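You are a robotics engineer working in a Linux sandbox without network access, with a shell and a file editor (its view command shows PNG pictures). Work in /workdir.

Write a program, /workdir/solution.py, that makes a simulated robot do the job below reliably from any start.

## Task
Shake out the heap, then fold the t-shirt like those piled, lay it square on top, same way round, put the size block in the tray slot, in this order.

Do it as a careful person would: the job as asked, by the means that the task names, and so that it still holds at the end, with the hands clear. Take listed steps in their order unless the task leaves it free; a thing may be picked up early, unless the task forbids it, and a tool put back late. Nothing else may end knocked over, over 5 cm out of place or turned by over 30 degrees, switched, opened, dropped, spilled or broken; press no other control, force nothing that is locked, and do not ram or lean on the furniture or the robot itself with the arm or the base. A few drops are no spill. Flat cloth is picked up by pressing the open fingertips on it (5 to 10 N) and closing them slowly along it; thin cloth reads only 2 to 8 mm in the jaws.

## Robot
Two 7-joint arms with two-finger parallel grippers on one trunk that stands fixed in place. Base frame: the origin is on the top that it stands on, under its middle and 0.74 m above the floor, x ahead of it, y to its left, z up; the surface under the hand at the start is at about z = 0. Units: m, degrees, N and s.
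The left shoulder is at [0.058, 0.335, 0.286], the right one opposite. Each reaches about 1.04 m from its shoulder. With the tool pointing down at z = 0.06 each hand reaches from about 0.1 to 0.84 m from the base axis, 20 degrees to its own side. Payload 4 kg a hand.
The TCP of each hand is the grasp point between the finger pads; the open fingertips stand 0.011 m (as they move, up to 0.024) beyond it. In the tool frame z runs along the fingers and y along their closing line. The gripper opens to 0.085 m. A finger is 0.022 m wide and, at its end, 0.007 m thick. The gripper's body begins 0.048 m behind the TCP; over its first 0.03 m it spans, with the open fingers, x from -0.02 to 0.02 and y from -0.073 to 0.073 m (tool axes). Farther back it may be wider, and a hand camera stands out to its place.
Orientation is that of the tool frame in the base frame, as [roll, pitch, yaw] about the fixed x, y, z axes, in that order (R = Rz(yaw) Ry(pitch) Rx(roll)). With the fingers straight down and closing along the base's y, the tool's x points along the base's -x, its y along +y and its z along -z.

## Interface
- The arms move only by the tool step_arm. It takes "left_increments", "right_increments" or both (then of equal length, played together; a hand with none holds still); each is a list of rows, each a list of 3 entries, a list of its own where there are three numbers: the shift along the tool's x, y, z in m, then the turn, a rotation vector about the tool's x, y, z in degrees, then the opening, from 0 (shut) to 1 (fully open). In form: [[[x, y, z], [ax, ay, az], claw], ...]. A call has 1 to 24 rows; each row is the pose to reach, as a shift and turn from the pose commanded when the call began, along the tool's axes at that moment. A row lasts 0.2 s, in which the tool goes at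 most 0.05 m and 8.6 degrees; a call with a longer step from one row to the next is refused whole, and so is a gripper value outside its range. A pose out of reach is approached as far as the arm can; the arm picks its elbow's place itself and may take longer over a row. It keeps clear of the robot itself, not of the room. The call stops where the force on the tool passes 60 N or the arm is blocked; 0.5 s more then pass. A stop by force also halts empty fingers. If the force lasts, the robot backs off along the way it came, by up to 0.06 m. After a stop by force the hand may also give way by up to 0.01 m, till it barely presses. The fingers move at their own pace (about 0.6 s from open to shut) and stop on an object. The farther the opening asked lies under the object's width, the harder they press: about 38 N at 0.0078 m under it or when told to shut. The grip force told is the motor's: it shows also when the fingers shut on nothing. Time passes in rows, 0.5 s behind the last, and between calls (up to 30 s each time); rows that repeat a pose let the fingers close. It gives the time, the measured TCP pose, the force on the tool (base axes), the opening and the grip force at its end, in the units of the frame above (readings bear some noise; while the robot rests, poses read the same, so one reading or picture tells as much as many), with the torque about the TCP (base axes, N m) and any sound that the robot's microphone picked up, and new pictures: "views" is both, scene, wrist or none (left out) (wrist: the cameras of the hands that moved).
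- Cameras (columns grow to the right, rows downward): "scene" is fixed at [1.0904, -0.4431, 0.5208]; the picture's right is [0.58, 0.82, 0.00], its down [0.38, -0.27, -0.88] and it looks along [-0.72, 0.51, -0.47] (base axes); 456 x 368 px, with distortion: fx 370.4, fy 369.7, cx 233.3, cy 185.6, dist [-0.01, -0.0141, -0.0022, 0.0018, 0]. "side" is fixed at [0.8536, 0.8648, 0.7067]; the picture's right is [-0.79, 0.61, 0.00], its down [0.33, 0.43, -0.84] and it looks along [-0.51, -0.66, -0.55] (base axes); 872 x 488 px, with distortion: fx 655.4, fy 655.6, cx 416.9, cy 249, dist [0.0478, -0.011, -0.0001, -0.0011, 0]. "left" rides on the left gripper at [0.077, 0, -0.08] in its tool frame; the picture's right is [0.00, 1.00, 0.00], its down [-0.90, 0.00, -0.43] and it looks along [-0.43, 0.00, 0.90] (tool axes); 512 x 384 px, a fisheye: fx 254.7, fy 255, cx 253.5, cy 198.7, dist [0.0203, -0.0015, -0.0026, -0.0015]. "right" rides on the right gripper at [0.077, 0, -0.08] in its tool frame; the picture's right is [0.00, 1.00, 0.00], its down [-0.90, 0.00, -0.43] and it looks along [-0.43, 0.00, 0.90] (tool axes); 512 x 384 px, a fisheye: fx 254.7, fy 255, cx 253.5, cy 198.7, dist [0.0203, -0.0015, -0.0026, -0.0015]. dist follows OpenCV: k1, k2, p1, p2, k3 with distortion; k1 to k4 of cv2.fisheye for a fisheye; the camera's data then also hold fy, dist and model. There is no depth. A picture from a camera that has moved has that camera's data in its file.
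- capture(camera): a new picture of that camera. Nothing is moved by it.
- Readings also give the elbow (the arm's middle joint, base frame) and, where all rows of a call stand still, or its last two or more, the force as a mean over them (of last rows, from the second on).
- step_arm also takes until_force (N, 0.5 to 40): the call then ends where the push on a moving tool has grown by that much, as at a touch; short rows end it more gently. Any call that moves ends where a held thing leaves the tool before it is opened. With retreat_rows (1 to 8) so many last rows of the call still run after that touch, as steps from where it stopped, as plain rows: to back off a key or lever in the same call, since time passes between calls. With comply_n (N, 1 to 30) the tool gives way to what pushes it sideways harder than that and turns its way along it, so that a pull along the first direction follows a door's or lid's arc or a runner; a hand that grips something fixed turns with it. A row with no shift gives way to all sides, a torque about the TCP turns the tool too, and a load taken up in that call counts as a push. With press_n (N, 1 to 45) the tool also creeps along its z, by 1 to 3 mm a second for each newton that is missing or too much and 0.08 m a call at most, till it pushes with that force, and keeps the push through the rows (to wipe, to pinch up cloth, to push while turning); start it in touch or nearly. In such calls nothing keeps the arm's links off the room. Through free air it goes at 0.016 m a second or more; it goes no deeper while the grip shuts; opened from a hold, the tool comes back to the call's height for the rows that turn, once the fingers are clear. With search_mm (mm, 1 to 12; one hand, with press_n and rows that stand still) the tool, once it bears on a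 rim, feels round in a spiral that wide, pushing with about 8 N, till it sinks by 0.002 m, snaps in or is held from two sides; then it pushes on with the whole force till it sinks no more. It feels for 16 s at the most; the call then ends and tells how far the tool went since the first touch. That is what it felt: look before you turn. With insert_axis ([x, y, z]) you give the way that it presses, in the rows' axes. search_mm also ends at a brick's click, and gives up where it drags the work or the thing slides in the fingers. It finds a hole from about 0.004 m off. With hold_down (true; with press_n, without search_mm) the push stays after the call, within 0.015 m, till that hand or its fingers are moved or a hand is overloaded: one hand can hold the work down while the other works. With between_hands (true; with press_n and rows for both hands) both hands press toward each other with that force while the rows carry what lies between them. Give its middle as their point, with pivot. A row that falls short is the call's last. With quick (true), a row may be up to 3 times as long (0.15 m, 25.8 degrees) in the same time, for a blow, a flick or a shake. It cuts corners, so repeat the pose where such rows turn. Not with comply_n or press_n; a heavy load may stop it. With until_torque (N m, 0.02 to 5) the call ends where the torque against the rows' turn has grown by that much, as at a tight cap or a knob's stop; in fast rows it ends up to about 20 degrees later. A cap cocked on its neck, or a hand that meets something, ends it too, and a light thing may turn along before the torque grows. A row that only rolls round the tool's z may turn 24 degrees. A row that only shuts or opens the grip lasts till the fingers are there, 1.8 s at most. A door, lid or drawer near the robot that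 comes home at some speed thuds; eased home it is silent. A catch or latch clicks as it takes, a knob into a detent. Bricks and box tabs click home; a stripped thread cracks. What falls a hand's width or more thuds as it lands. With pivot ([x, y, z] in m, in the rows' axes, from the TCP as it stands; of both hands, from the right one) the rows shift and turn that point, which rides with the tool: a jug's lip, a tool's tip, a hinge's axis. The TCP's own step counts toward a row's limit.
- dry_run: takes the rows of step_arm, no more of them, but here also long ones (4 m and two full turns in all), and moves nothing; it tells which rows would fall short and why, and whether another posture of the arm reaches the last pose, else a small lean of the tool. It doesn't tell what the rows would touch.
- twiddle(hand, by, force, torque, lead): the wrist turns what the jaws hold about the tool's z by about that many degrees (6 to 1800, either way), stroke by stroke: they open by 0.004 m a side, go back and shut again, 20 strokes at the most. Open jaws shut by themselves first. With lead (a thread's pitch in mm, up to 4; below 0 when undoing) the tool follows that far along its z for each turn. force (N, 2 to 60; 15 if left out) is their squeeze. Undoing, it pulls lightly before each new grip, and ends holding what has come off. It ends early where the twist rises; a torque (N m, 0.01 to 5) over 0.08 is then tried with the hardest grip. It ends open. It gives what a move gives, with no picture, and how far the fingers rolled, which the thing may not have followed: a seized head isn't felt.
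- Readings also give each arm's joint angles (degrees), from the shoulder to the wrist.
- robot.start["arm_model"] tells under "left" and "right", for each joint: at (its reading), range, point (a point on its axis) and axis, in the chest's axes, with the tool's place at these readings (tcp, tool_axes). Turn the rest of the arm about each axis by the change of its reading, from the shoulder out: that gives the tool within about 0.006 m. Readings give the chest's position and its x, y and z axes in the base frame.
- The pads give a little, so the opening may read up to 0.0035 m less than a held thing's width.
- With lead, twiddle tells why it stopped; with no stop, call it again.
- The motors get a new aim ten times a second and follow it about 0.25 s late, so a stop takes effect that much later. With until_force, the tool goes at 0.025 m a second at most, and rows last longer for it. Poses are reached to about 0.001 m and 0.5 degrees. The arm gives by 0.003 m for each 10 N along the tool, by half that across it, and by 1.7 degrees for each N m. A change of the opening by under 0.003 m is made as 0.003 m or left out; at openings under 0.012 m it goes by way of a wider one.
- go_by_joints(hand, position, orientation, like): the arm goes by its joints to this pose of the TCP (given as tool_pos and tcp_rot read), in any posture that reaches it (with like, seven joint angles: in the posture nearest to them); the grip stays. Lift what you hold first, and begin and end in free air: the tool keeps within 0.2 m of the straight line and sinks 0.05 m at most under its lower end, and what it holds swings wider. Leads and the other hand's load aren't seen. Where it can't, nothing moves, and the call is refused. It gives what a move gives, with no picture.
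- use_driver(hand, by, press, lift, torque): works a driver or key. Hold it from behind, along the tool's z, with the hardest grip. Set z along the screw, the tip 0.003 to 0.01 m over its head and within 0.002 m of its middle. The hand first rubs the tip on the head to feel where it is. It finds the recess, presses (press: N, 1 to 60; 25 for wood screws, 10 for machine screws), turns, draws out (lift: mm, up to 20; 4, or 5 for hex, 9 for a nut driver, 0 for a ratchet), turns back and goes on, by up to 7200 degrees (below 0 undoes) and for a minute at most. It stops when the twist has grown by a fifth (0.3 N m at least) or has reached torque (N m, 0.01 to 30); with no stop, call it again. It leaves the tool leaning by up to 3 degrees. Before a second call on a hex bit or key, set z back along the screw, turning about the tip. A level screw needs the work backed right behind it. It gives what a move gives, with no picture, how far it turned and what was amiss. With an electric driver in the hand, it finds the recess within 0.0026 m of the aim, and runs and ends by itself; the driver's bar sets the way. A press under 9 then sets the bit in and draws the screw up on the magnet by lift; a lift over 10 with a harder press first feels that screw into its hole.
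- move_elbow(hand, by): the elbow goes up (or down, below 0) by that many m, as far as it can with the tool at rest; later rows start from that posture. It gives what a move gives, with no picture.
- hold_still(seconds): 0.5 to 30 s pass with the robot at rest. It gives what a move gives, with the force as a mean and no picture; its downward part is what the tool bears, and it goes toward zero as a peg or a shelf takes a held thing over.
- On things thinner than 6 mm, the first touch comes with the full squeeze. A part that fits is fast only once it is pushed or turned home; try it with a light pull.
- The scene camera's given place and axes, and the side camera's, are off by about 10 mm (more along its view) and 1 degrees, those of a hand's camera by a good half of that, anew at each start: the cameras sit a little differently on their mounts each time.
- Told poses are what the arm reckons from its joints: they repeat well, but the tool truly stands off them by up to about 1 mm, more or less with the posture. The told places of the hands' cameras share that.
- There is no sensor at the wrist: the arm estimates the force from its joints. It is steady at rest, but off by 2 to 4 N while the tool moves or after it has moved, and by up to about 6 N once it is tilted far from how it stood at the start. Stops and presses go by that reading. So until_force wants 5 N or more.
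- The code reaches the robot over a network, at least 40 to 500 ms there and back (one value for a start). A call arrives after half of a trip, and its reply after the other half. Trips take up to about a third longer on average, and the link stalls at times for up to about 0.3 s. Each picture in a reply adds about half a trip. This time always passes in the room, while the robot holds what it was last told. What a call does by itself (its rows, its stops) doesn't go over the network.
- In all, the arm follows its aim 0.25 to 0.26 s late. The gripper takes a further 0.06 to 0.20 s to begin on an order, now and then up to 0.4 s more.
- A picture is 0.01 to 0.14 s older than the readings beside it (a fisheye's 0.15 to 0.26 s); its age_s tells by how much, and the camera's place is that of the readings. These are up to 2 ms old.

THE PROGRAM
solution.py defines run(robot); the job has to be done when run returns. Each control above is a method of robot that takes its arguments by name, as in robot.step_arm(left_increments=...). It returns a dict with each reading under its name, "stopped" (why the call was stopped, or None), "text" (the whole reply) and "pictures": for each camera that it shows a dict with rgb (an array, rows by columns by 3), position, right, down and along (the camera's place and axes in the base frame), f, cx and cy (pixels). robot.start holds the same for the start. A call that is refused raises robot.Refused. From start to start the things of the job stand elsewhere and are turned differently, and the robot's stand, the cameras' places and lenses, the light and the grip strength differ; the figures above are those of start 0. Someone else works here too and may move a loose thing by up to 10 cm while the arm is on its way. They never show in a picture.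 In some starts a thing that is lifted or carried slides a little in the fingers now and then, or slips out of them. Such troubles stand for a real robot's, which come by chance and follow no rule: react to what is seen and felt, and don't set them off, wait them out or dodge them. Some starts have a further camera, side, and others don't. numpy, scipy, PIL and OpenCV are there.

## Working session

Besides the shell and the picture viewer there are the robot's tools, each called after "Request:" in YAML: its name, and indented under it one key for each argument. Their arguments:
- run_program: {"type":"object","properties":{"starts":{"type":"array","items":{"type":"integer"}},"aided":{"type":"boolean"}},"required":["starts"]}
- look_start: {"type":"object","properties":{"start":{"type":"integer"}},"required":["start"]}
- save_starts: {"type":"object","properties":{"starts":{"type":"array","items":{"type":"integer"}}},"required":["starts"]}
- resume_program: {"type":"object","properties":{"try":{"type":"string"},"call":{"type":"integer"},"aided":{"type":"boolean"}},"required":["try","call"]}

Start 0 reads:
t: 0.0
left_tool_pos: [0.4202, 0.6242, 0.3153]
left_tcp_rot: [-180.0, 0.0, -179.9]
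left_ft_force: [0.0, 0.0, 0.0]
left_wrist_torque: [0.0, 0.0, 0.0]
left_gripper_width: 0.0851
left_finger_force: 0.1
left_joint angles: [-25.5, 22.0, 21.1, 78.5, -7.8, 80.9, -133.6]
left_elbow: [0.2011, 0.404, 0.6748]
right_tool_pos: [0.3745, 0.0333, 0.2857]
right_tcp_rot: [-180.0, 0.0, -180.0]
right_ft_force: [0.0, 0.0, 0.0]
right_wrist_torque: [0.0, 0.0, 0.0]
right_gripper_width: 0.0851
right_finger_force: 0.0
right_joint angles: [49.0, 24.5, 0.1, 78.9, -0.1, 76.5, 131.1]
right_elbow: [0.179, -0.202, 0.6688]
chest position: [-0.0001, 0.0002, 0.2858]
chest axes: [[1.0, 0.0, 0.0], [0.0, 1.0, 0.0], [0.0, 0.0, 1.0]]
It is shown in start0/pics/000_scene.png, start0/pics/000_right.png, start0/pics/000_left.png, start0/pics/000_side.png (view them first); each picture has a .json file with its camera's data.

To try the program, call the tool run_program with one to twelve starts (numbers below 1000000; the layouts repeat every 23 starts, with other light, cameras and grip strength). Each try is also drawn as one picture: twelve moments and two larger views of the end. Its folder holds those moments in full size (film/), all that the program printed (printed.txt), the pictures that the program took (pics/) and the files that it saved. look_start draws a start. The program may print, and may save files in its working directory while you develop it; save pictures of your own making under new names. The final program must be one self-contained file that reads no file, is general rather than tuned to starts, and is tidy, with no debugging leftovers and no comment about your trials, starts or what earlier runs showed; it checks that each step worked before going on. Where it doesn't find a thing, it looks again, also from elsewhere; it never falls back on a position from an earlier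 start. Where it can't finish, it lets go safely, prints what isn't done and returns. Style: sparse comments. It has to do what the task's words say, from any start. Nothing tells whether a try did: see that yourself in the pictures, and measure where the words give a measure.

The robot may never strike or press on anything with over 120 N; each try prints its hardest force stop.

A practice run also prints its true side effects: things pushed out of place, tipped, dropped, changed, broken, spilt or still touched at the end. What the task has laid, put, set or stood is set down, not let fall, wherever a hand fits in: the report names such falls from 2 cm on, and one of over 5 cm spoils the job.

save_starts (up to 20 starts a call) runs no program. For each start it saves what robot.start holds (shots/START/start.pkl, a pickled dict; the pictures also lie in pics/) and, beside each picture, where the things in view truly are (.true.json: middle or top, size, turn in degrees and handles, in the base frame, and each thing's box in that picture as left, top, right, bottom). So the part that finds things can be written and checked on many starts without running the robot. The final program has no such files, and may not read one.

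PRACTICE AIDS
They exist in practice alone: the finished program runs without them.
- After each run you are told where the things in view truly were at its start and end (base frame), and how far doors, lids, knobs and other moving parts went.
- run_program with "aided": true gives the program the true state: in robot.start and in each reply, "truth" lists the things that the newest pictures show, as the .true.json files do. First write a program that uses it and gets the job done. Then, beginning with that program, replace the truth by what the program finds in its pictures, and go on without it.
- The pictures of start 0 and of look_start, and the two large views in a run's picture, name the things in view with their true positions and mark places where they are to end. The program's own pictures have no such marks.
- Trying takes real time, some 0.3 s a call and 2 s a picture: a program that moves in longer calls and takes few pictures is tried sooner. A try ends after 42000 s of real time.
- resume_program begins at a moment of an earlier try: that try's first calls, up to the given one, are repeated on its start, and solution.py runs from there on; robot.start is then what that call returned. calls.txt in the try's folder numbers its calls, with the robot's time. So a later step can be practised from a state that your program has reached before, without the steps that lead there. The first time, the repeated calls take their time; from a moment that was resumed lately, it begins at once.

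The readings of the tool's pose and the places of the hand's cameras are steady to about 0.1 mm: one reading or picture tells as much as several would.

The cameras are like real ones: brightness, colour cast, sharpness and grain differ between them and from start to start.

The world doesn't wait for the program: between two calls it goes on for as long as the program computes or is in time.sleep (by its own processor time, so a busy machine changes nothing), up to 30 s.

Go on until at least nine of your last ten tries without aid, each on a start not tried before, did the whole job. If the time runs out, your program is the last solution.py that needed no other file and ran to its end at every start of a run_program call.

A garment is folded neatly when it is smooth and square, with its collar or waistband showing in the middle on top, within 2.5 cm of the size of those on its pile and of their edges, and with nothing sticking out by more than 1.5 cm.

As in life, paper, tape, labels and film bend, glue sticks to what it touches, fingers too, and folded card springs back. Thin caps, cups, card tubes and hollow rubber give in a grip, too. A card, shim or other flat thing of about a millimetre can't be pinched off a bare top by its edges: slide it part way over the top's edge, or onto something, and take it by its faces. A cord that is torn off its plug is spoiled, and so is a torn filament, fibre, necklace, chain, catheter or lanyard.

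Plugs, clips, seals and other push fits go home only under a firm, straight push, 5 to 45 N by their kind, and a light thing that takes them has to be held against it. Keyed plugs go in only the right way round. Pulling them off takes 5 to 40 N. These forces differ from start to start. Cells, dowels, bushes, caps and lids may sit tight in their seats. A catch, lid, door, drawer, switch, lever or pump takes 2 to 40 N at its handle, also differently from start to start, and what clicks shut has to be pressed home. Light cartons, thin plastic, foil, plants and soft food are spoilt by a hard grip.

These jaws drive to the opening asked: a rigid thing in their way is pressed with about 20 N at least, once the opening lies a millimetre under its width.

```bash
cd /workdir; ls -laR . | head -50; cat start0/pics/*.json; nproc; free -g; python3 -c "import cv2, scipy, numpy; print(cv2.__version__, scipy.__version__, numpy.__version__)"; pip list 2>/dev/null
```

```text
.:
total 16
drwxr-xr-x  4 agent agent 4096 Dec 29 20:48 .
drwxr-xr-x 22 root  root  4096 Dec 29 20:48 ..
drwxr-xr-x  2 agent agent 4096 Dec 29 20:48 pics
drwxr-xr-x  3 agent agent 4096 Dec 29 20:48 start0

./pics:
total 8
drwxr-xr-x 2 agent agent 4096 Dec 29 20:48 .
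drwxr-xr-x 4 agent agent 4096 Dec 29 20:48 ..

./start0:
total 12
drwxr-xr-x 3 agent agent 4096 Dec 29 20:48 .
drwxr-xr-x 4 agent agent 4096 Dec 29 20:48 ..
drwxr-xr-x 2 agent agent 4096 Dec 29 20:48 pics

./start0/pics:
total 1396
drwxr-xr-x 2 agent agent   4096 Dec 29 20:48 .
drwxr-xr-x 3 agent agent   4096 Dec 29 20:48 ..
-rw-r--r-- 1 agent agent    273 Jan  1  1970 000_left.json
-rw-r--r-- 1 agent agent 285272 Jan  1  1970 000_left.png
-rw-r--r-- 1 agent agent    272 Jan  1  1970 000_right.json
-rw-r--r-- 1 agent agent 238500 Jan  1  1970 000_right.png
-rw-r--r-- 1 agent agent    276 Jan  1  1970 000_scene.json
-rw-r--r-- 1 agent agent 257523 Jan  1  1970 000_scene.png
-rw-r--r-- 1 agent agent    276 Jan  1  1970 000_side.json
-rw-r--r-- 1 agent agent 616368 Jan  1  1970 000_side.png
{"position": [0.3436, 0.6243, 0.3957], "right": [-0.0019, 1.0, 0.0009], "down": [0.9023, 0.0013, 0.4311], "along": [0.4311, 0.0016, -0.9023], "f": 254.7, "cx": 253.5, "cy": 198.7, "fy": 255.0, "dist": [0.0203, -0.0015, -0.0026, -0.0015], "model": "fisheye", "age_s": 0.208}{"position": [0.2983, 0.0331, 0.3657], "right": [-0.0009, 1.0, 0.0016], "down": [0.9022, 0.0001, 0.4313], "along": [0.4313, 0.0018, -0.9022], "f": 254.7, "cx": 253.5, "cy": 198.7, "fy": 255.0, "dist": [0.0203, -0.0015, -0.0026, -0.0015], "model": "fisheye", "age_s": 0.21}{"position": [1.0904, -0.4431, 0.5208], "right": [0.5764, 0.8172, 0.0], "down": [0.3813, -0.2689, -0.8845], "along": [-0.7228, 0.5098, -0.4665], "f": 370.4, "cx": 233.3, "cy": 185.6, "fy": 369.7, "dist": [-0.01, -0.0141, -0.0022, 0.0018, 0], "model": "radial", "age_s": 0.107}{"position": [0.8536, 0.8648, 0.7067], "right": [-0.7906, 0.6124, 0.0], "down": [0.3348, 0.4322, -0.8373], "along": [-0.5128, -0.662, -0.5467], "f": 655.4, "cx": 416.9, "cy": 249.0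, "fy": 655.6, "dist": [0.0478, -0.011, -0.0001, -0.0011, 0], "model": "radial", "age_s": 0.098}2
               total        used        free      shared  buff/cache   available
Mem:               3           0           3           0           0           3
Swap:              0           0           0
4.12.0 1.16.1 2.3.5
```

View /workdir/start0/pics/000_scene.png

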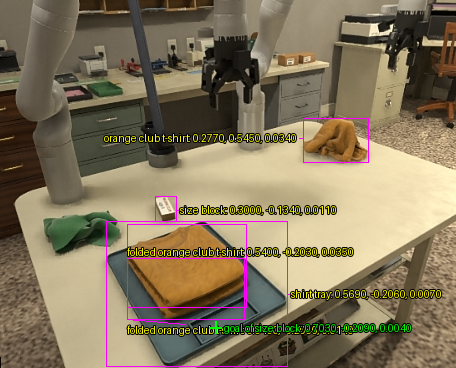

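View /workdir/start0/pics/000_side.png

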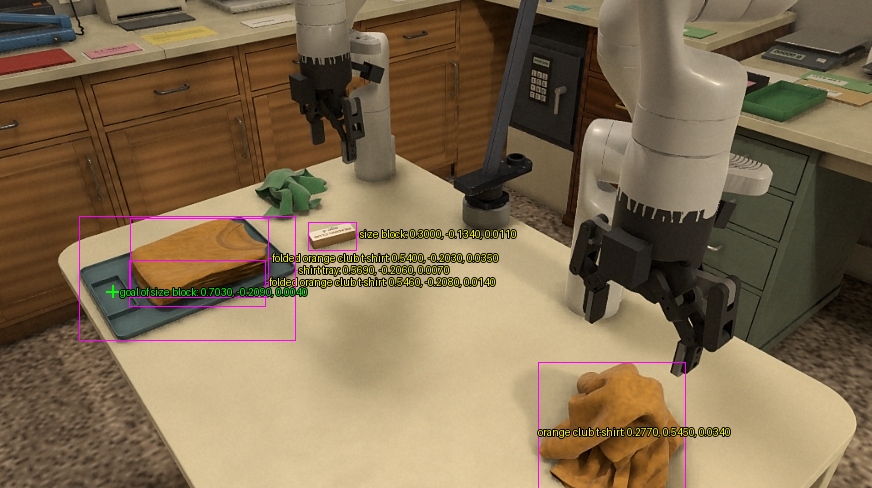

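View /workdir/start0/pics/000_left.png

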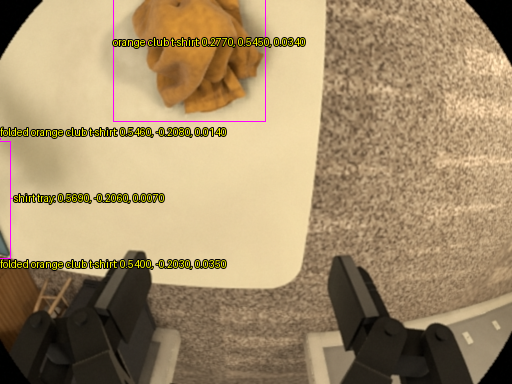

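View /workdir/start0/pics/000_right.png

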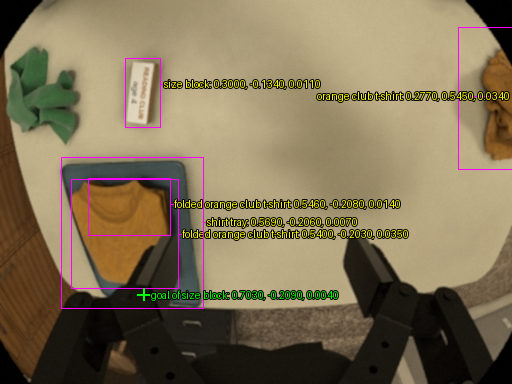

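Request:
save_starts:
  starts: [0,1,2,3,4,5,6,7,8,9,10,11,12,13,14,15,16,17,18,19]

```text
shots/0: start.pkl, pics/000_scene.true.json, pics/000_right.true.json, pics/000_left.true.json, pics/000_side.true.json
shots/1: start.pkl, pics/000_scene.true.json, pics/000_right.true.json, pics/000_left.true.json, pics/000_side.true.json
shots/2: start.pkl, pics/000_scene.true.json, pics/000_right.true.json, pics/000_left.true.json, pics/000_side.true.json
shots/3: start.pkl, pics/000_scene.true.json, pics/000_right.true.json, pics/000_left.true.json, pics/000_side.true.json
shots/4: start.pkl, pics/000_scene.true.json, pics/000_right.true.json, pics/000_left.true.json, pics/000_side.true.json
shots/5: start.pkl, pics/000_scene.true.json, pics/000_right.true.json, pics/000_left.true.json, pics/000_side.true.json
shots/6: start.pkl, pics/000_scene.true.json, pics/000_right.true.json, pics/000_left.true.json, pics/000_side.true.json
shots/7: start.pkl, pics/000_scene.true.json, pics/000_right.true.json, pics/000_left.true.json, pics/000_side.true.json
shots/8: start.pkl, pics/000_scene.true.json, pics/000_right.true.json, pics/000_left.true.json, pics/000_side.true.json
shots/9: start.pkl, pics/000_scene.true.json, pics/000_right.true.json, pics/000_left.true.json, pics/000_side.true.json
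shots/10: start.pkl, pics/000_scene.true.json, pics/000_right.true.json, pics/000_left.true.json, pics/000_side.true.json
shots/11: start.pkl, pics/000_scene.true.json, pics/000_right.true.json, pics/000_left.true.json, pics/000_side.true.json
shots/12: start.pkl, pics/000_scene.true.json, pics/000_right.true.json, pics/000_left.true.json, pics/000_side.true.json
shots/13: start.pkl, pics/000_scene.true.json, pics/000_right.true.json, pics/000_left.true.json, pics/000_side.true.json
shots/14: start.pkl, pics/000_scene.true.json, pics/000_right.true.json, pics/000_left.true.json, pics/000_side.true.json
shots/15: start.pkl, pics/000_scene.true.json, pics/000_right.true.json, pics/000_left.true.json, pics/000_side.true.json
shots/16: start.pkl, pics/000_scene.true.json, pics/000_right.true.json, pics/000_left.true.json, pics/000_side.true.json
shots/17: start.pkl, pics/000_scene.true.json, pics/000_right.true.json, pics/000_left.true.json, pics/000_side.true.json
shots/18: start.pkl, pics/000_scene.true.json, pics/000_right.true.json, pics/000_left.true.json, pics/000_side.true.json
shots/19: start.pkl, pics/000_scene.true.json, pics/000_right.true.json, pics/000_left.true.json, pics/000_side.true.json
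```

Request:
save_starts:
  starts: [20,21,22,23,24,25,26,27,28,29,30,31,32,33,34,35,36,37,38,39]

```text
shots/20: start.pkl, pics/000_scene.true.json, pics/000_right.true.json, pics/000_left.true.json, pics/000_side.true.json
shots/21: start.pkl, pics/000_scene.true.json, pics/000_right.true.json, pics/000_left.true.json, pics/000_side.true.json
shots/22: start.pkl, pics/000_scene.true.json, pics/000_right.true.json, pics/000_left.true.json, pics/000_side.true.json
shots/23: start.pkl, pics/000_scene.true.json, pics/000_right.true.json, pics/000_left.true.json, pics/000_side.true.json
shots/24: start.pkl, pics/000_scene.true.json, pics/000_right.true.json, pics/000_left.true.json, pics/000_side.true.json
shots/25: start.pkl, pics/000_scene.true.json, pics/000_right.true.json, pics/000_left.true.json, pics/000_side.true.json
shots/26: start.pkl, pics/000_scene.true.json, pics/000_right.true.json, pics/000_left.true.json, pics/000_side.true.json
shots/27: start.pkl, pics/000_scene.true.json, pics/000_right.true.json, pics/000_left.true.json, pics/000_side.true.json
shots/28: start.pkl, pics/000_scene.true.json, pics/000_right.true.json, pics/000_left.true.json, pics/000_side.true.json
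shots/29: start.pkl, pics/000_scene.true.json, pics/000_right.true.json, pics/000_left.true.json, pics/000_side.true.json
shots/30: start.pkl, pics/000_scene.true.json, pics/000_right.true.json, pics/000_left.true.json, pics/000_side.true.json
shots/31: start.pkl, pics/000_scene.true.json, pics/000_right.true.json, pics/000_left.true.json, pics/000_side.true.json
shots/32: start.pkl, pics/000_scene.true.json, pics/000_right.true.json, pics/000_left.true.json, pics/000_side.true.json
shots/33: start.pkl, pics/000_scene.true.json, pics/000_right.true.json, pics/000_left.true.json, pics/000_side.true.json
shots/34: start.pkl, pics/000_scene.true.json, pics/000_right.true.json, pics/000_left.true.json, pics/000_side.true.json
shots/35: start.pkl, pics/000_scene.true.json, pics/000_right.true.json, pics/000_left.true.json, pics/000_side.true.json
shots/36: start.pkl, pics/000_scene.true.json, pics/000_right.true.json, pics/000_left.true.json, pics/000_side.true.json
shots/37: start.pkl, pics/000_scene.true.json, pics/000_right.true.json, pics/000_left.true.json, pics/000_side.true.json
shots/38: start.pkl, pics/000_scene.true.json, pics/000_right.true.json, pics/000_left.true.json, pics/000_side.true.json
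shots/39: start.pkl, pics/000_scene.true.json, pics/000_right.true.json, pics/000_left.true.json, pics/000_side.true.json
```

```bash
cd /workdir; ls shots/0 shots/0/pics; for c in scene right left side; do cat shots/0/pics/000_$c.true.json; echo; done; python3 -c "
import pickle
s=pickle.load(open('shots/0/start.pkl','rb'))
for k,v in s.items():
    if k=='pictures':
        for c,p in v.items(): print(c,{a:(b if a!='rgb' else b.shape) for a,b in p.items()})
    else: print(k,v)
"; ls shots/*/pics/000_side.png | wc -l
```

```text
shots/0:
pics
start.pkl

shots/0/pics:
000_left.json
000_left.png
000_left.true.json
000_right.json
000_right.png
000_right.true.json
000_scene.json
000_scene.png
000_scene.true.json
000_side.json
000_side.png
000_side.true.json
{"time_s": 0.0, "things": [{"name": "orange club t-shirt", "centre": [0.277, 0.545, 0.034], "corners": [[0.334, 0.634, 0.002], [0.155, 0.508, 0.006], [0.223, 0.45, 0.013], [0.388, 0.528, 0.009]], "top_z": 0.12, "own_corners": [[0.254, 0.48, 0.002], [0.273, 0.532, 0.001], [0.375, 0.54, 0.001], [0.18, 0.517, 0.005]], "lies_open": 0.21, "neck": [0.313, 0.63, 0.002], "box": [303, 118, 368, 162]}, {"name": "size block", "centre": [0.3, -0.134, 0.011], "size": [0.09, 0.034, 0.022], "yaw": -12.0, "tilt": 0, "foot_top_z": [0.0, 0.022], "box": [155, 196, 176, 221]}, {"name": "tray slot", "top": [0.703, -0.209, 0.004], "size": [0.11, 0.044], "yaw": 89.0}, {"name": "folded orange club t-shirt", "centre": [0.54, -0.203, 0.035], "size": [0.189, 0.229, 0.021], "yaw": 90.0, "tilt": 0, "foot_top_z": [0.025, 0.046], "box": [127, 224, 246, 307]}, {"name": "folded orange club t-shirt", "centre": [0.546, -0.208, 0.014], "size": [0.189, 0.229, 0.021], "yaw": 87.0, "tilt": 0, "foot_top_z": [0.004, 0.025], "box": [127, 258, 244, 319]}, {"name":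 "shirt tray", "centre": [0.569, -0.206, 0.007], "size": [0.25, 0.325, 0.014], "yaw": 89.0, "tilt": 0, "foot_top_z": [0.0, 0.014], "box": [106, 221, 287, 366]}]}
{"time_s": 0.0, "things": [{"name": "orange club t-shirt", "centre": [0.277, 0.545, 0.034], "corners": [[0.334, 0.634, 0.002], [0.155, 0.508, 0.006], [0.223, 0.45, 0.013], [0.388, 0.528, 0.009]], "top_z": 0.12, "own_corners": [[0.254, 0.48, 0.002], [0.273, 0.532, 0.001], [0.375, 0.54, 0.001], [0.18, 0.517, 0.005]], "lies_open": 0.21, "neck": [0.313, 0.63, 0.002], "box": [458, 27, 545, 169]}, {"name": "size block", "centre": [0.3, -0.134, 0.011], "size": [0.09, 0.034, 0.022], "yaw": -12.0, "tilt": 0, "foot_top_z": [0.0, 0.022], "box": [125, 58, 160, 127]}, {"name": "tray slot", "top": [0.703, -0.209, 0.004], "size": [0.11, 0.044], "yaw": 89.0}, {"name": "folded orange club t-shirt", "centre": [0.54, -0.203, 0.035], "size": [0.189, 0.229, 0.021], "yaw": 90.0, "tilt": 0, "foot_top_z": [0.025, 0.046], "box": [71, 179, 178, 288]}, {"name": "folded orange club t-shirt", "centre": [0.546, -0.208, 0.014], "size": [0.189, 0.229, 0.021], "yaw": 87.0, "tilt": 0, "foot_top_z": [0.004, 0.025], "box": [88, 178, 170, 235]}, {"name": "shirt tray", "centre": [0.569, -0.206, 0.007], "size": [0.25, 0.325, 0.014], "yaw": 89.0, "tilt": 0, "foot_top_z": [0.0, 0.014], "box": [61, 157, 203, 308]}]}
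{"time_s": 0.0, "things": [{"name": "orange club t-shirt", "centre": [0.277, 0.545, 0.034], "corners": [[0.334, 0.634, 0.002], [0.155, 0.508, 0.006], [0.223, 0.45, 0.013], [0.388, 0.528, 0.009]], "top_z": 0.12, "own_corners": [[0.254, 0.48, 0.002], [0.273, 0.532, 0.001], [0.375, 0.54, 0.001], [0.18, 0.517, 0.005]], "lies_open": 0.21, "neck": [0.313, 0.63, 0.002], "box": [113, -37, 265, 121]}, {"name": "size block", "centre": [0.3, -0.134, 0.011], "size": [0.09, 0.034, 0.022], "yaw": -12.0, "tilt": 0, "foot_top_z": [0.0, 0.022]}, {"name": "tray slot", "top": [0.703, -0.209, 0.004], "size": [0.11, 0.044], "yaw": 89.0}, {"name": "folded orange club t-shirt", "centre": [0.54, -0.203, 0.035], "size": [0.189, 0.229, 0.021], "yaw": 90.0, "tilt": 0, "foot_top_z": [0.025, 0.046], "box": [-38, 164, -12, 237]}, {"name": "folded orange club t-shirt", "centre": [0.546, -0.208, 0.014], "size": [0.189, 0.229, 0.021], "yaw": 87.0, "tilt": 0, "foot_top_z": [0.004, 0.025], "box": [-38, 158, -8, 235]}, {"name": "shirt tray", "centre": [0.569, -0.206, 0.007], "size": [0.25, 0.325, 0.014], "yaw": 89.0, "tilt": 0, "foot_top_z": [0.0, 0.014], "box": [-37, 141, 10, 258]}]}
{"time_s": 0.0, "things": [{"name": "orange club t-shirt", "centre": [0.277, 0.545, 0.034], "corners": [[0.334, 0.634, 0.002], [0.155, 0.508, 0.006], [0.223, 0.45, 0.013], [0.388, 0.528, 0.009]], "top_z": 0.12, "own_corners": [[0.254, 0.48, 0.002], [0.273, 0.532, 0.001], [0.375, 0.54, 0.001], [0.18, 0.517, 0.005]], "lies_open": 0.21, "neck": [0.313, 0.63, 0.002], "box": [538, 362, 685, 504]}, {"name": "size block", "centre": [0.3, -0.134, 0.011], "size": [0.09, 0.034, 0.022], "yaw": -12.0, "tilt": 0, "foot_top_z": [0.0, 0.022], "box": [308, 222, 356, 250]}, {"name": "tray slot", "top": [0.703, -0.209, 0.004], "size": [0.11, 0.044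], "yaw": 89.0}, {"name": "folded orange club t-shirt", "centre": [0.54, -0.203, 0.035], "size": [0.189, 0.229, 0.021], "yaw": 90.0, "tilt": 0, "foot_top_z": [0.025, 0.046], "box": [130, 218, 268, 297]}, {"name": "folded orange club t-shirt", "centre": [0.546, -0.208, 0.014], "size": [0.189, 0.229, 0.021], "yaw": 87.0, "tilt": 0, "foot_top_z": [0.004, 0.025], "box": [129, 260, 265, 306]}, {"name": "shirt tray", "centre": [0.569, -0.206, 0.007], "size": [0.25, 0.325, 0.014], "yaw": 89.0, "tilt": 0, "foot_top_z": [0.0, 0.014], "box": [79, 216, 295, 340]}]}
stopped None
text t: 0.0
left_tool_pos: [0.4202, 0.6242, 0.3153]
left_tcp_rot: [-180.0, 0.0, -179.9]
left_ft_force: [0.0, 0.0, 0.0]
left_wrist_torque: [0.0, 0.0, 0.0]
left_gripper_width: 0.0851
left_finger_force: 0.1
left_joint angles: [-25.5, 22.0, 21.1, 78.5, -7.8, 80.9, -133.6]
left_elbow: [0.2011, 0.404, 0.6748]
right_tool_pos: [0.3745, 0.0333, 0.2857]
right_tcp_rot: [-180.0, 0.0, -180.0]
right_ft_force: [0.0, 0.0, 0.0]
right_wrist_torque: [0.0, 0.0, 0.0]
right_gripper_width: 0.0851
right_finger_force: 0.0
right_joint angles: [49.0, 24.5, 0.1, 78.9, -0.1, 76.5, 131.1]
right_elbow: [0.179, -0.202, 0.6688]
chest position: [-0.0001, 0.0002, 0.2858]
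chest axes: [[1.0, 0.0, 0.0], [0.0, 1.0, 0.0], [0.0, 0.0, 1.0]]
t 0.0
left_tool_pos [0.4202, 0.6242, 0.3153]
left_tcp_rot [-180.0, 0.0, -179.9]
left_ft_force [0.0, 0.0, 0.0]
left_wrist_torque [0.0, 0.0, 0.0]
left_gripper_width 0.0851
left_finger_force 0.1
left_joint angles [-25.5, 22.0, 21.1, 78.5, -7.8, 80.9, -133.6]
left_elbow [0.2011, 0.404, 0.6748]
right_tool_pos [0.3745, 0.0333, 0.2857]
right_tcp_rot [-180.0, 0.0, -180.0]
right_ft_force [0.0, 0.0, 0.0]
right_wrist_torque [0.0, 0.0, 0.0]
right_gripper_width 0.0851
right_finger_force 0.0
right_joint angles [49.0, 24.5, 0.1, 78.9, -0.1, 76.5, 131.1]
right_elbow [0.179, -0.202, 0.6688]
chest position [-0.0001, 0.0002, 0.2858]
chest axes [[1.0, 0.0, 0.0], [0.0, 1.0, 0.0], [0.0, 0.0, 1.0]]
scene {'position': array([ 1.0904, -0.4431,  0.5208]), 'right': array([0.5764, 0.8172, 0.    ]), 'down': array([ 0.3813, -0.2689, -0.8845]), 'along': array([-0.7228,  0.5098, -0.4665]), 'f': 370.4, 'cx': 233.3, 'cy': 185.6, 'fy': 369.7, 'dist': array([-0.01  , -0.0141, -0.0022,  0.0018,  0.    ]), 'model': 'radial', 'age_s': 0.107, 'rgb': (368, 456, 3)}
right {'position': array([0.2983, 0.0331, 0.3657]), 'right': array([-9.0e-04,  1.0e+00,  1.6e-03]), 'down': array([9.022e-01, 1.000e-04, 4.313e-01]), 'along': array([ 0.4313,  0.0018, -0.9022]), 'f': 254.7, 'cx': 253.5, 'cy': 198.7, 'fy': 255.0, 'dist': array([ 0.0203, -0.0015, -0.0026, -0.0015]), 'model': 'fisheye', 'age_s': 0.21, 'rgb': (384, 512, 3)}
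left {'position': array([0.3436, 0.6243, 0.3957]), 'right': array([-1.9e-03,  1.0e+00,  9.0e-04]), 'down': array([0.9023, 0.0013, 0.4311]), 'along': array([ 0.4311,  0.0016, -0.9023]), 'f': 254.7, 'cx': 253.5, 'cy': 198.7, 'fy': 255.0, 'dist': array([ 0.0203, -0.0015, -0.0026, -0.0015]), 'model': 'fisheye', 'age_s': 0.208, 'rgb': (384, 512, 3)}
side {'position': array([0.8536, 0.8648, 0.7067]), 'right': array([-0.7906,  0.6124,  0.    ]), 'down': array([ 0.3348,  0.4322, -0.8373]), 'along': array([-0.5128, -0.662 , -0.5467]), 'f': 655.4, 'cx': 416.9, 'cy': 249.0, 'fy': 655.6, 'dist': array([ 0.0478, -0.011 , -0.0001, -0.0011,  0.    ]), 'model': 'radial', 'age_s': 0.098, 'rgb': (488, 872, 3)}
arm_model {'left': {'at': [-25.52, 21.96, 21.1, 78.53, -7.84, 80.92, -133.6], 'range': [[-175.0, 175.0], [-126.0, 126.0], [-175.0, 175.0], [2.0, 145.0], [-175.0, 175.0], [-117.0, 117.0], [-175.0, 175.0]], 'point': [[0.06, 0.33, -0.1283], [0.0577, 0.3349, 0.0], [0.1259, 0.3745, 0.1951], [0.2014, 0.404, 0.3894], [0.3477, 0.5487, 0.3557], [0.4199, 0.6244, 0.339], [0.4201, 0.6243, 0.1715]], 'axis': [[0.0, 0.0, -1.0], [-0.4308, 0.9024, 0.0], [0.3375, 0.1611, 0.9274], [-0.7033, 0.6981, 0.1347], [0.6803, 0.7158, -0.1576], [-0.7248, 0.6889, -0.0001], [0.0002, 0.0001, -1.0]], 'slides': [False, False, False, False, False, False, False], 'tcp': [0.4201, 0.6243, 0.0295], 'tool_axes': [[-1.0, -0.001, -0.0002], [-0.001, 1.0, 0.0001], [0.0002, 0.0001, -1.0]]}, 'right': {'at': [49.02, 24.54, 0.13, 78.93, -0.07, 76.5, 131.12], 'range': [[-175.0, 175.0], [-126.0, 126.0], [-175.0, 175.0], [2.0, 145.0], [-175.0, 175.0], [-117.0, 117.0], [-175.0, 175.0]], 'point': [[0.06, -0.33, -0.1283], [0.0641, -0.3335, 0.0], [0.1262, -0.2717, 0.1914], [0.1787, -0.2016, 0.3828], [0.3071, -0.0447, 0.3342], [0.3747, 0.0331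, 0.3096], [0.3746, 0.0333, 0.1421]], 'axis': [[0.0, 0.0, 1.0], [-0.755, 0.6558, 0.0], [-0.2723, -0.3135, -0.9097], [-0.7536, 0.6574, -0.001], [-0.6394, -0.7327, 0.2329], [-0.7534, 0.6576, 0.0003], [-0.0002, -0.0006, 1.0]], 'slides': [False, False, False, False, False, False, False], 'tcp': [0.3747, 0.0334, 0.0001], 'tool_axes': [[-1.0, 0.0, -0.0002], [0.0, 1.0, 0.0006], [0.0002, 0.0006, -1.0]]}}
40
```

```bash
cd /workdir; mkdir -p dev out; cat > dev/summ.py <<'E'
import pickle, json, numpy as np, cv2
for i in range(40):
    s=pickle.load(open(f'shots/{i}/start.pkl','rb'))
    t=json.load(open(f'shots/{i}/pics/000_scene.true.json'))['things']
    print(i, list(s['pictures']), s['left_tool_pos'], s['right_tool_pos'], s['chest position'], s['pictures']['scene']['position'], s['pictures'].get('side',{}).get('position'))
    if i<23:
      for x in t:
        print('    ',x['name'], x.get('centre',x.get('top')), x.get('size'), x.get('yaw'), x.get('top_z',''), x.get('lies_open',''))
E
python3 dev/summ.py
```

```text
0 ['scene', 'right', 'left', 'side'] [0.4202, 0.6242, 0.3153] [0.3745, 0.0333, 0.2857] [-0.0001, 0.0002, 0.2858] [ 1.0904 -0.4431  0.5208] [0.8536 0.8648 0.7067]
     orange club t-shirt [0.277, 0.545, 0.034] None None 0.12 0.21
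     size block [0.3, -0.134, 0.011] [0.09, 0.034, 0.022] -12.0  
     tray slot [0.703, -0.209, 0.004] [0.11, 0.044] 89.0  
     folded orange club t-shirt [0.54, -0.203, 0.035] [0.189, 0.229, 0.021] 90.0  
     folded orange club t-shirt [0.546, -0.208, 0.014] [0.189, 0.229, 0.021] 87.0  
     shirt tray [0.569, -0.206, 0.007] [0.25, 0.325, 0.014] 89.0  
1 ['scene', 'right', 'left', 'side'] [0.4425, 0.5938, 0.2784] [0.3693, 0.0708, 0.3698] [0.0, 0.0001, 0.2857] [ 1.005  -0.4653  0.5725] [ 1.1898 -0.1613  1.1789]
     orange club t-shirt [0.186, 0.61, 0.034] None None 0.12 0.21
     size block [0.302, -0.176, 0.011] [0.09, 0.034, 0.022] 18.0  
     tray slot [0.678, -0.126, 0.004] [0.11, 0.044] 100.0  
     folded orange club t-shirt [0.517, -0.151, 0.035] [0.189, 0.229, 0.021] 101.0  
     folded orange club t-shirt [0.524, -0.155, 0.014] [0.189, 0.229, 0.021] 99.0  
2 ['scene', 'right', 'left', 'side'] [0.4624, 0.5318, 0.3555] [0.3737, 0.0449, 0.3214] [0.0001, 0.0001, 0.2859] [1.1627 0.7245 0.3413] [ 0.9341 -0.1106  0.9626]
     orange club t-shirt [0.262, 0.543, 0.034] None None 0.12 0.2
     size block [0.325, -0.16, 0.011] [0.09, 0.034, 0.022] 84.0  
     tray slot [0.685, -0.224, 0.004] [0.11, 0.044] 83.0  
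     folded orange club t-shirt [0.523, -0.201, 0.035] [0.189, 0.229, 0.021] 84.0  
     folded orange club t-shirt [0.529, -0.207, 0.014] [0.189, 0.229, 0.021] 82.0  
     shirt tray [0.553, -0.208, 0.007] [0.25, 0.325, 0.014] 83.0  
3 ['scene', 'right', 'left', 'side'] [0.3779, 0.4682, 0.3587] [0.3751, 0.0298, 0.2824] [-0.0001, 0.0, 0.2858] [ 1.2211 -0.2763  0.403 ] [1.4087 0.0968 1.0204]
     orange club t-shirt [0.214, 0.616, 0.034] None None 0.12 0.21
     size block [0.323, -0.105, 0.011] [0.09, 0.034, 0.022] -91.0  
     tray slot [0.697, -0.193, 0.004] [0.11, 0.044] 93.0  
     folded orange club t-shirt [0.534, -0.198, 0.035] [0.189, 0.229, 0.021] 94.0  
     folded orange club t-shirt [0.541, -0.203, 0.014] [0.189, 0.229, 0.021] 91.0  
     shirt tray [0.564, -0.199, 0.007] [0.25, 0.325, 0.014] 93.0  
4 ['scene', 'right', 'left', 'side'] [0.4295, 0.618, 0.3079] [0.3763, -0.0, 0.3703] [-0.0001, -0.0001, 0.2859] [ 1.0333 -0.4507  0.5608] [1.1532 0.2839 0.7574]
     orange club t-shirt [0.192, 0.62, 0.034] None None 0.12 0.21
     size block [0.312, -0.148, 0.011] [0.09, 0.034, 0.022] -44.0  
     tray slot [0.681, -0.199, 0.004] [0.11, 0.044] 91.0  
     folded orange club t-shirt [0.517, -0.198, 0.035] [0.189, 0.229, 0.021] 92.0  
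     folded orange club t-shirt [0.524, -0.203, 0.014] [0.189, 0.229, 0.021] 89.0  
5 ['scene', 'right', 'left', 'side'] [0.3978, 0.504, 0.2855] [0.3757, 0.0209, 0.3483] [-0.0001, -0.0, 0.2859] [1.168  0.6661 0.3505] [ 0.787  -0.4164  0.7938]
     orange club t-shirt [0.203, 0.603, 0.034] None None 0.12 0.21
     size block [0.332, -0.14, 0.011] [0.09, 0.034, 0.022] -91.0  
     tray slot [0.687, -0.132, 0.004] [0.11, 0.044] 94.0  
     folded orange club t-shirt [0.524, -0.14, 0.035] [0.189, 0.229, 0.021] 95.0  
     folded orange club t-shirt [0.53, -0.145, 0.014] [0.189, 0.229, 0.021] 92.0  
     shirt tray [0.554, -0.141, 0.007] [0.25, 0.325, 0.014] 94.0  
6 ['scene', 'right', 'left', 'side'] [0.4101, 0.2081, 0.3095] [0.4885, -0.2378, 0.3001] [0.0001, -0.0002, 0.2859] [1.288  0.1939 0.5263] [-0.0994 -0.6554  0.8576]
     orange club t-shirt [0.316, 0.339, 0.034] None None 0.12 0.21
     size block [0.304, -0.356, 0.011] [0.09, 0.034, 0.022] 121.0  
     tray slot [0.683, -0.419, 0.004] [0.11, 0.044] 89.0  
     folded orange club t-shirt [0.52, -0.414, 0.035] [0.189, 0.229, 0.021] 91.0  
     folded orange club t-shirt [0.526, -0.42, 0.014] [0.189, 0.229, 0.021] 88.0  
     shirt tray [0.55, -0.417, 0.007] [0.25, 0.325, 0.014] 89.0  
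7 ['scene', 'right', 'left', 'side'] [0.4567, 0.0523, 0.3743] [0.3216, -0.7273, 0.2684] [-0.0001, 0.0001, 0.2856] [1.1    0.5912 0.3775] [ 0.4524 -0.8115  1.0798]
     orange club t-shirt [0.241, 0.311, 0.034] None None 0.12 0.21
     size block [0.247, -0.489, 0.011] [0.09, 0.034, 0.022] 22.0  
     tray slot [0.615, -0.452, 0.004] [0.11, 0.044] 92.0  
     green cloth [0.227, -0.65, 0.021] None None 0.055 0.3
     folded orange club t-shirt [0.452, -0.456, 0.035] [0.189, 0.229, 0.021] 94.0  
     folded orange club t-shirt [0.458, -0.461, 0.014] [0.189, 0.229, 0.021] 91.0  
     shirt tray [0.482, -0.458, 0.007] [0.25, 0.325, 0.014] 92.0  
8 ['scene', 'right', 'left', 'side'] [0.4461, 0.4774, 0.3491] [0.3755, -0.0203, 0.342] [-0.0, -0.0001, 0.2859] [1.0421 0.6941 0.578 ] [1.025 0.946 1.552]
     orange club t-shirt [0.214, 0.46, 0.034] None None 0.12 0.21
     size block [0.297, -0.241, 0.011] [0.09, 0.034, 0.022] 8.0  
     tray slot [0.688, -0.251, 0.004] [0.11, 0.044] 95.0  
     folded orange club t-shirt [0.525, -0.261, 0.035] [0.189, 0.229, 0.021] 96.0  
     folded orange club t-shirt [0.531, -0.266, 0.014] [0.189, 0.229, 0.021] 93.0  
9 ['scene', 'right', 'left', 'side'] [0.4457, 0.441, 0.2718] [0.3743, 0.0364, 0.3132] [0.0001, 0.0, 0.2858] [1.329  0.0145 0.4681] [1.0056 0.6496 0.7028]
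     orange club t-shirt [0.56, 0.573, 0.034] None None 0.12 0.21
     size block [0.087, -0.055, 0.011] [0.09, 0.034, 0.022] 45.0  
     tray slot [0.371, -0.261, 0.004] [0.11, 0.044] 50.0  
     folded orange club t-shirt [0.247, -0.154, 0.035] [0.189, 0.229, 0.021] 52.0  
     folded orange club t-shirt [0.249, -0.163, 0.014] [0.189, 0.229, 0.021] 49.0  
     shirt tray [0.268, -0.176, 0.007] [0.25, 0.325, 0.014] 50.0  
10 ['scene', 'right', 'left', 'side'] [0.4974, 0.4381, 0.2675] [0.3759, 0.0107, 0.2701] [0.0, -0.0001, 0.2858] [ 1.3205 -0.0806  0.3731] [ 1.3467 -0.2957  1.0183]
     orange club t-shirt [0.291, 0.469, 0.034] None None 0.12 0.21
     size block [0.296, -0.204, 0.011] [0.09, 0.034, 0.022] 8.0  
     tray slot [0.689, -0.281, 0.004] [0.11, 0.044] 87.0  
     folded orange club t-shirt [0.526, -0.27, 0.035] [0.189, 0.229, 0.021] 88.0  
     folded orange club t-shirt [0.531, -0.276, 0.014] [0.189, 0.229, 0.021] 86.0  
     shirt tray [0.555, -0.274, 0.007] [0.25, 0.325, 0.014] 87.0  
11 ['scene', 'right', 'left', 'side'] [0.3979, 0.4256, 0.3387] [0.4518, 0.0875, 0.33] [0.0001, 0.0001, 0.2858] [0.8845 0.9583 0.4262] [-0.2931  0.4639  0.8766]
     orange club t-shirt [0.191, 0.622, 0.034] None None 0.12 0.21
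     size block [0.298, -0.225, 0.011] [0.09, 0.034, 0.022] -177.0  
     tray slot [0.673, -0.151, 0.004] [0.11, 0.044] 90.0  
     folded orange club t-shirt [0.509, -0.148, 0.035] [0.189, 0.229, 0.021] 91.0  
     folded orange club t-shirt [0.515, -0.154, 0.014] [0.189, 0.229, 0.021] 89.0  
     shirt tray [0.539, -0.151, 0.007] [0.25, 0.325, 0.014] 90.0  
12 ['scene', 'right', 'left', 'side'] [0.4529, 0.0787, 0.3181] [0.5014, -0.3574, 0.2884] [-0.0001, 0.0002, 0.2858] [1.5064 1.2444 0.5554] [0.8752 0.3946 0.9582]
     orange club t-shirt [0.305, 0.288, 0.034] None None 0.12 0.21
     size block [0.317, -0.425, 0.011] [0.09, 0.034, 0.022] 71.0  
     tray slot [0.685, -0.483, 0.004] [0.11, 0.044] 92.0  
     folded orange club t-shirt [0.522, -0.485, 0.035] [0.189, 0.229, 0.021] 93.0  
     folded orange club t-shirt [0.528, -0.49, 0.014] [0.189, 0.229, 0.021] 90.0  
     shirt tray [0.552, -0.487, 0.007] [0.25, 0.325, 0.014] 92.0  
13 ['scene', 'right', 'left', 'side'] [0.5007, 0.2119, 0.2717] [0.4455, -0.1138, 0.3323] [0.0001, -0.0, 0.2859] [1.1043 0.5344 0.5888] [ 0.953  -0.7712  1.1072]
     orange club t-shirt [0.315, 0.38, 0.034] None None 0.12 0.21
     size block [0.299, -0.366, 0.011] [0.09, 0.034, 0.022] 147.0  
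     tray slot [0.674, -0.344, 0.004] [0.11, 0.044] 90.0  
     folded orange club t-shirt [0.511, -0.342, 0.035] [0.189, 0.229, 0.021] 92.0  
     folded orange club t-shirt [0.517, -0.348, 0.014] [0.189, 0.229, 0.021] 89.0  
     shirt tray [0.541, -0.345, 0.007] [0.25, 0.325, 0.014] 90.0  
14 ['scene', 'right', 'left', 'side'] [0.4436, 0.4398, 0.3303] [0.3757, -0.0056, 0.3672] [-0.0001, -0.0, 0.2857] [1.3825 0.8354 0.6221] [0.6919 0.5564 1.0016]
     orange club t-shirt [0.277, 0.517, 0.034] None None 0.12 0.21
     size block [0.326, -0.237, 0.011] [0.09, 0.034, 0.022] -105.0  
     tray slot [0.677, -0.287, 0.004] [0.11, 0.044] 89.0  
15 ['scene', 'right', 'left', 'side'] [0.4, 0.4824, 0.3402] [0.3757, 0.0183, 0.3379] [-0.0002, 0.0, 0.2857] [ 1.2901 -0.2599  0.4334] [ 0.8259 -0.5463  0.8488]
     orange club t-shirt [0.629, 0.521, 0.034] None None 0.12 0.21
     size block [0.093, -0.069, 0.011] [0.09, 0.034, 0.022] -110.0  
     tray slot [0.362, -0.316, 0.004] [0.11, 0.044] 46.0  
     folded orange club t-shirt [0.247, -0.199, 0.035] [0.189, 0.229, 0.021] 47.0  
     folded orange club t-shirt [0.248, -0.208, 0.014] [0.189, 0.229, 0.021] 44.0  
     shirt tray [0.267, -0.222, 0.007] [0.25, 0.325, 0.014] 46.0  
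16 ['scene', 'right', 'left', 'side'] [0.3844, 0.4951, 0.3615] [0.3756, 0.0264, 0.358] [-0.0, 0.0, 0.2857] [1.2898 0.0509 0.5798] [0.8741 0.7444 0.7327]
     orange club t-shirt [0.629, 0.513, 0.034] None None 0.12 0.21
     size block [0.133, -0.021, 0.011] [0.09, 0.034, 0.022] 59.0  
     tray slot [0.359, -0.312, 0.004] [0.11, 0.044] 42.0  
     folded orange club t-shirt [0.251, -0.189, 0.035] [0.189, 0.229, 0.021] 43.0  
     folded orange club t-shirt [0.251, -0.197, 0.014] [0.189, 0.229, 0.021] 41.0  
     shirt tray [0.269, -0.213, 0.007] [0.25, 0.325, 0.014] 42.0  
17 ['scene', 'right', 'left', 'side'] [0.4144, 0.6281, 0.2821] [0.3753, 0.0255, 0.3582] [0.0001, -0.0002, 0.286] [0.7465 1.0682 0.3811] [1.1867 0.136  0.7488]
     orange club t-shirt [0.292, 0.557, 0.034] None None 0.12 0.21
     size block [0.3, -0.187, 0.011] [0.09, 0.034, 0.022] -56.0  
     tray slot [0.695, -0.196, 0.004] [0.11, 0.044] 87.0  
     folded orange club t-shirt [0.532, -0.183, 0.035] [0.189, 0.229, 0.021] 88.0  
     folded orange club t-shirt [0.538, -0.189, 0.014] [0.189, 0.229, 0.021] 85.0  
18 ['scene', 'right', 'left', 'side'] [0.3609, 0.4555, 0.3503] [0.3763, 0.0029, 0.2728] [0.0001, 0.0001, 0.2857] [1.271  0.0427 0.4927] [0.8072 0.6095 0.9354]
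     orange club t-shirt [0.29, 0.564, 0.034] None None 0.12 0.21
     size block [0.297, -0.161, 0.011] [0.09, 0.034, 0.022] 20.0  
     tray slot [0.68, -0.167, 0.004] [0.11, 0.044] 89.0  
     folded orange club t-shirt [0.517, -0.161, 0.035] [0.189, 0.229, 0.021] 90.0  
     folded orange club t-shirt [0.523, -0.167, 0.014] [0.189, 0.229, 0.021] 88.0  
     shirt tray [0.547, -0.165, 0.007] [0.25, 0.325, 0.014] 89.0  
     green cloth [0.277, -0.35, 0.021] None None 0.055 0.3
19 ['scene', 'right', 'left', 'side'] [0.4901, 0.4232, 0.3024] [0.3745, 0.0339, 0.3262] [-0.0003, -0.0001, 0.2858] [ 1.1656 -0.4679  0.4869] [ 1.0247 -0.3801  1.2854]
     orange club t-shirt [0.601, 0.476, 0.034] None None 0.12 0.21
     size block [0.116, -0.049, 0.011] [0.09, 0.034, 0.022] -173.0  
     tray slot [0.378, -0.313, 0.004] [0.11, 0.044] 49.0  
     folded orange club t-shirt [0.257, -0.203, 0.035] [0.189, 0.229, 0.021] 50.0  
     folded orange club t-shirt [0.258, -0.211, 0.014] [0.189, 0.229, 0.021] 47.0  
     shirt tray [0.277, -0.225, 0.007] [0.25, 0.325, 0.014] 49.0  
20 ['scene', 'right', 'left', 'side'] [0.3685, 0.5077, 0.3395] [0.3701, 0.0666, 0.2444] [-0.0001, 0.0001, 0.2858] [0.7343 1.0555 0.3409] [0.95   0.9703 1.0613]
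     orange club t-shirt [0.282, 0.614, 0.034] None None 0.12 0.21
     size block [0.324, -0.15, 0.011] [0.09, 0.034, 0.022] 57.0  
     tray slot [0.683, -0.153, 0.004] [0.11, 0.044] 90.0  
     folded orange club t-shirt [0.52, -0.151, 0.035] [0.189, 0.229, 0.021] 91.0  
     folded orange club t-shirt [0.526, -0.156, 0.014] [0.189, 0.229, 0.021] 89.0  
     shirt tray [0.55, -0.153, 0.007] [0.25, 0.325, 0.014] 90.0  
21 ['scene', 'right', 'left', 'side'] [0.4018, 0.4884, 0.2966] [0.3758, 0.0024, 0.3534] [-0.0, -0.0002, 0.2858] [1.0501 0.7912 0.418 ] [1.0826 0.3051 0.7922]
     orange club t-shirt [0.284, 0.575, 0.034] None None 0.12 0.21
     size block [0.312, -0.103, 0.011] [0.09, 0.034, 0.022] -83.0  
     tray slot [0.669, -0.139, 0.004] [0.11, 0.044] 94.0  
     folded orange club t-shirt [0.506, -0.149, 0.035] [0.189, 0.229, 0.021] 96.0  
     folded orange club t-shirt [0.513, -0.154, 0.014] [0.189, 0.229, 0.021] 93.0  
     shirt tray [0.536, -0.149, 0.007] [0.25, 0.325, 0.014] 94.0  
22 ['scene', 'right', 'left', 'side'] [0.4994, 0.5185, 0.3106] [0.3763, 0.0047, 0.341] [0.0, -0.0001, 0.2858] [0.9639 0.8136 0.5435] [ 1.3244 -0.2028  0.9041]
     orange club t-shirt [0.24, 0.625, 0.034] None None 0.12 0.21
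     size block [0.254, -0.059, 0.011] [0.09, 0.034, 0.022] -41.0  
     tray slot [0.635, -0.102, 0.004] [0.11, 0.044] 93.0  
     folded orange club t-shirt [0.472, -0.106, 0.035] [0.189, 0.229, 0.021] 94.0  
     folded orange club t-shirt [0.478, -0.111, 0.014] [0.189, 0.229, 0.021] 91.0  
     shirt tray [0.502, -0.108, 0.007] [0.25, 0.325, 0.014] 93.0  
23 ['scene', 'right', 'left', 'side'] [0.4718, 0.4886, 0.3033] [0.3755, 0.0267, 0.2827] [0.0, -0.0, 0.2858] [1.3372 0.0768 0.4044] [ 1.1276 -0.3323  1.1882]
24 ['scene', 'right', 'left', 'side'] [0.4215, 0.6237, 0.2968] [0.3764, 0.0162, 0.271] [0.0003, -0.0, 0.2858] [1.3017 0.1996 0.4774] [1.2806 0.1648 1.1571]
25 ['scene', 'right', 'left', 'side'] [0.411, 0.4879, 0.2919] [0.4526, 0.081, 0.3027] [0.0, -0.0001, 0.2858] [ 1.2821 -0.1268  0.4466] [1.0267 0.5489 0.8187]
26 ['scene', 'right', 'left', 'side'] [0.5025, 0.5768, 0.2779] [0.3737, 0.044, 0.3074] [0.0, 0.0, 0.2859] [ 1.1993 -0.285   0.4631] [ 1.3223 -0.1152  1.0787]
27 ['scene', 'right', 'left', 'side'] [0.4324, 0.4541, 0.3694] [0.3731, 0.0468, 0.2447] [0.0, 0.0001, 0.2858] [1.6029 0.3302 0.6383] [0.8004 0.8329 0.7552]
28 ['scene', 'right', 'left', 'side'] [0.451, 0.6019, 0.3016] [0.451, 0.0908, 0.2918] [0.0, 0.0, 0.2861] [ 1.15   -0.2471  0.5069] [0.9989 0.9103 1.0645]
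29 ['scene', 'right', 'left', 'side'] [0.4368, 0.1439, 0.3098] [0.4168, -0.194, 0.3428] [-0.0, 0.0001, 0.2858] [0.7056 0.8288 0.6048] [ 0.6595 -0.6377  0.952 ]
30 ['scene', 'right', 'left', 'side'] [0.4565, 0.0513, 0.375] [0.4514, -0.3028, 0.3151] [-0.0001, -0.0002, 0.2859] [1.2435 0.8748 0.5705] [ 0.155  -0.6768  0.9979]
31 ['scene', 'right', 'left', 'side'] [0.4295, 0.3334, 0.273] [0.3738, -0.0357, 0.3713] [-0.0001, 0.0001, 0.2859] [1.244  0.3546 0.5339] [0.8346 0.7774 0.7259]
32 ['scene', 'right', 'left', 'side'] [0.4598, 0.4262, 0.3708] [0.3751, 0.0224, 0.3137] [-0.0, -0.0, 0.2858] [1.1451 0.6191 0.5022] [ 1.2126 -0.1073  0.7023]
33 ['scene', 'right', 'left', 'side'] [0.4288, 0.4571, 0.3425] [0.3735, -0.0422, 0.3734] [0.0, 0.0001, 0.2859] [1.105  0.723  0.3628] [0.4426 0.6766 0.9915]
34 ['scene', 'right', 'left', 'side'] [0.4906, 0.56, 0.3103] [0.3762, 0.0218, 0.29] [0.0001, -0.0, 0.2856] [ 0.9722 -0.6088  0.3695] [1.0776 0.066  0.8713]
35 ['scene', 'right', 'left', 'side'] [0.4522, 0.0832, 0.3242] [0.4766, -0.2608, 0.3151] [-0.0, 0.0002, 0.2858] [ 1.1105 -0.6909  0.5288] [1.1499 0.6235 1.0912]
36 ['scene', 'right', 'left', 'side'] [0.457, 0.2947, 0.3615] [0.4248, -0.1763, 0.3226] [-0.0, -0.0, 0.2859] [1.2505 0.313  0.5006] [0.8601 0.9964 0.965 ]
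37 ['scene', 'right', 'left', 'side'] [0.523, 0.5482, 0.2676] [0.3727, -0.0496, 0.2918] [0.0001, 0.0001, 0.2859] [1.3201 0.0716 0.4624] [ 0.9159 -0.0446  1.0135]
38 ['scene', 'right', 'left', 'side'] [0.4474, 0.4395, 0.3557] [0.3753, 0.024, 0.3705] [-0.0002, -0.0001, 0.2858] [1.31   0.3147 0.4448] [ 1.0862 -0.1714  0.858 ]
39 ['scene', 'right', 'left', 'side'] [0.4003, 0.4823, 0.3202] [0.3745, 0.0349, 0.2947] [0.0, -0.0001, 0.2856] [ 0.7614 -0.8026  0.4969] [1.2227 0.0463 0.7232]
```

```bash
cd /workdir; cat > dev/mont.py <<'E'
import pickle, numpy as np, cv2
for name,rng in (('a',range(0,12)),('b',range(12,24))):
    ims=[]
    for i in rng:
        s=pickle.load(open(f'shots/{i}/start.pkl','rb'))
        im=s['pictures']['scene']['rgb'][:,:,::-1].copy()
        im=cv2.resize(im,(456,368))
        cv2.putText(im,str(i),(5,25),0,0.8,(0,255,255),2)
        ims.append(im)
    cv2.imwrite(f'out/m_{name}.png',np.vstack([np.hstack(ims[k:k+4]) for k in range(0,12,4)]))
E
python3 dev/mont.py
```

```text
(no output)
```

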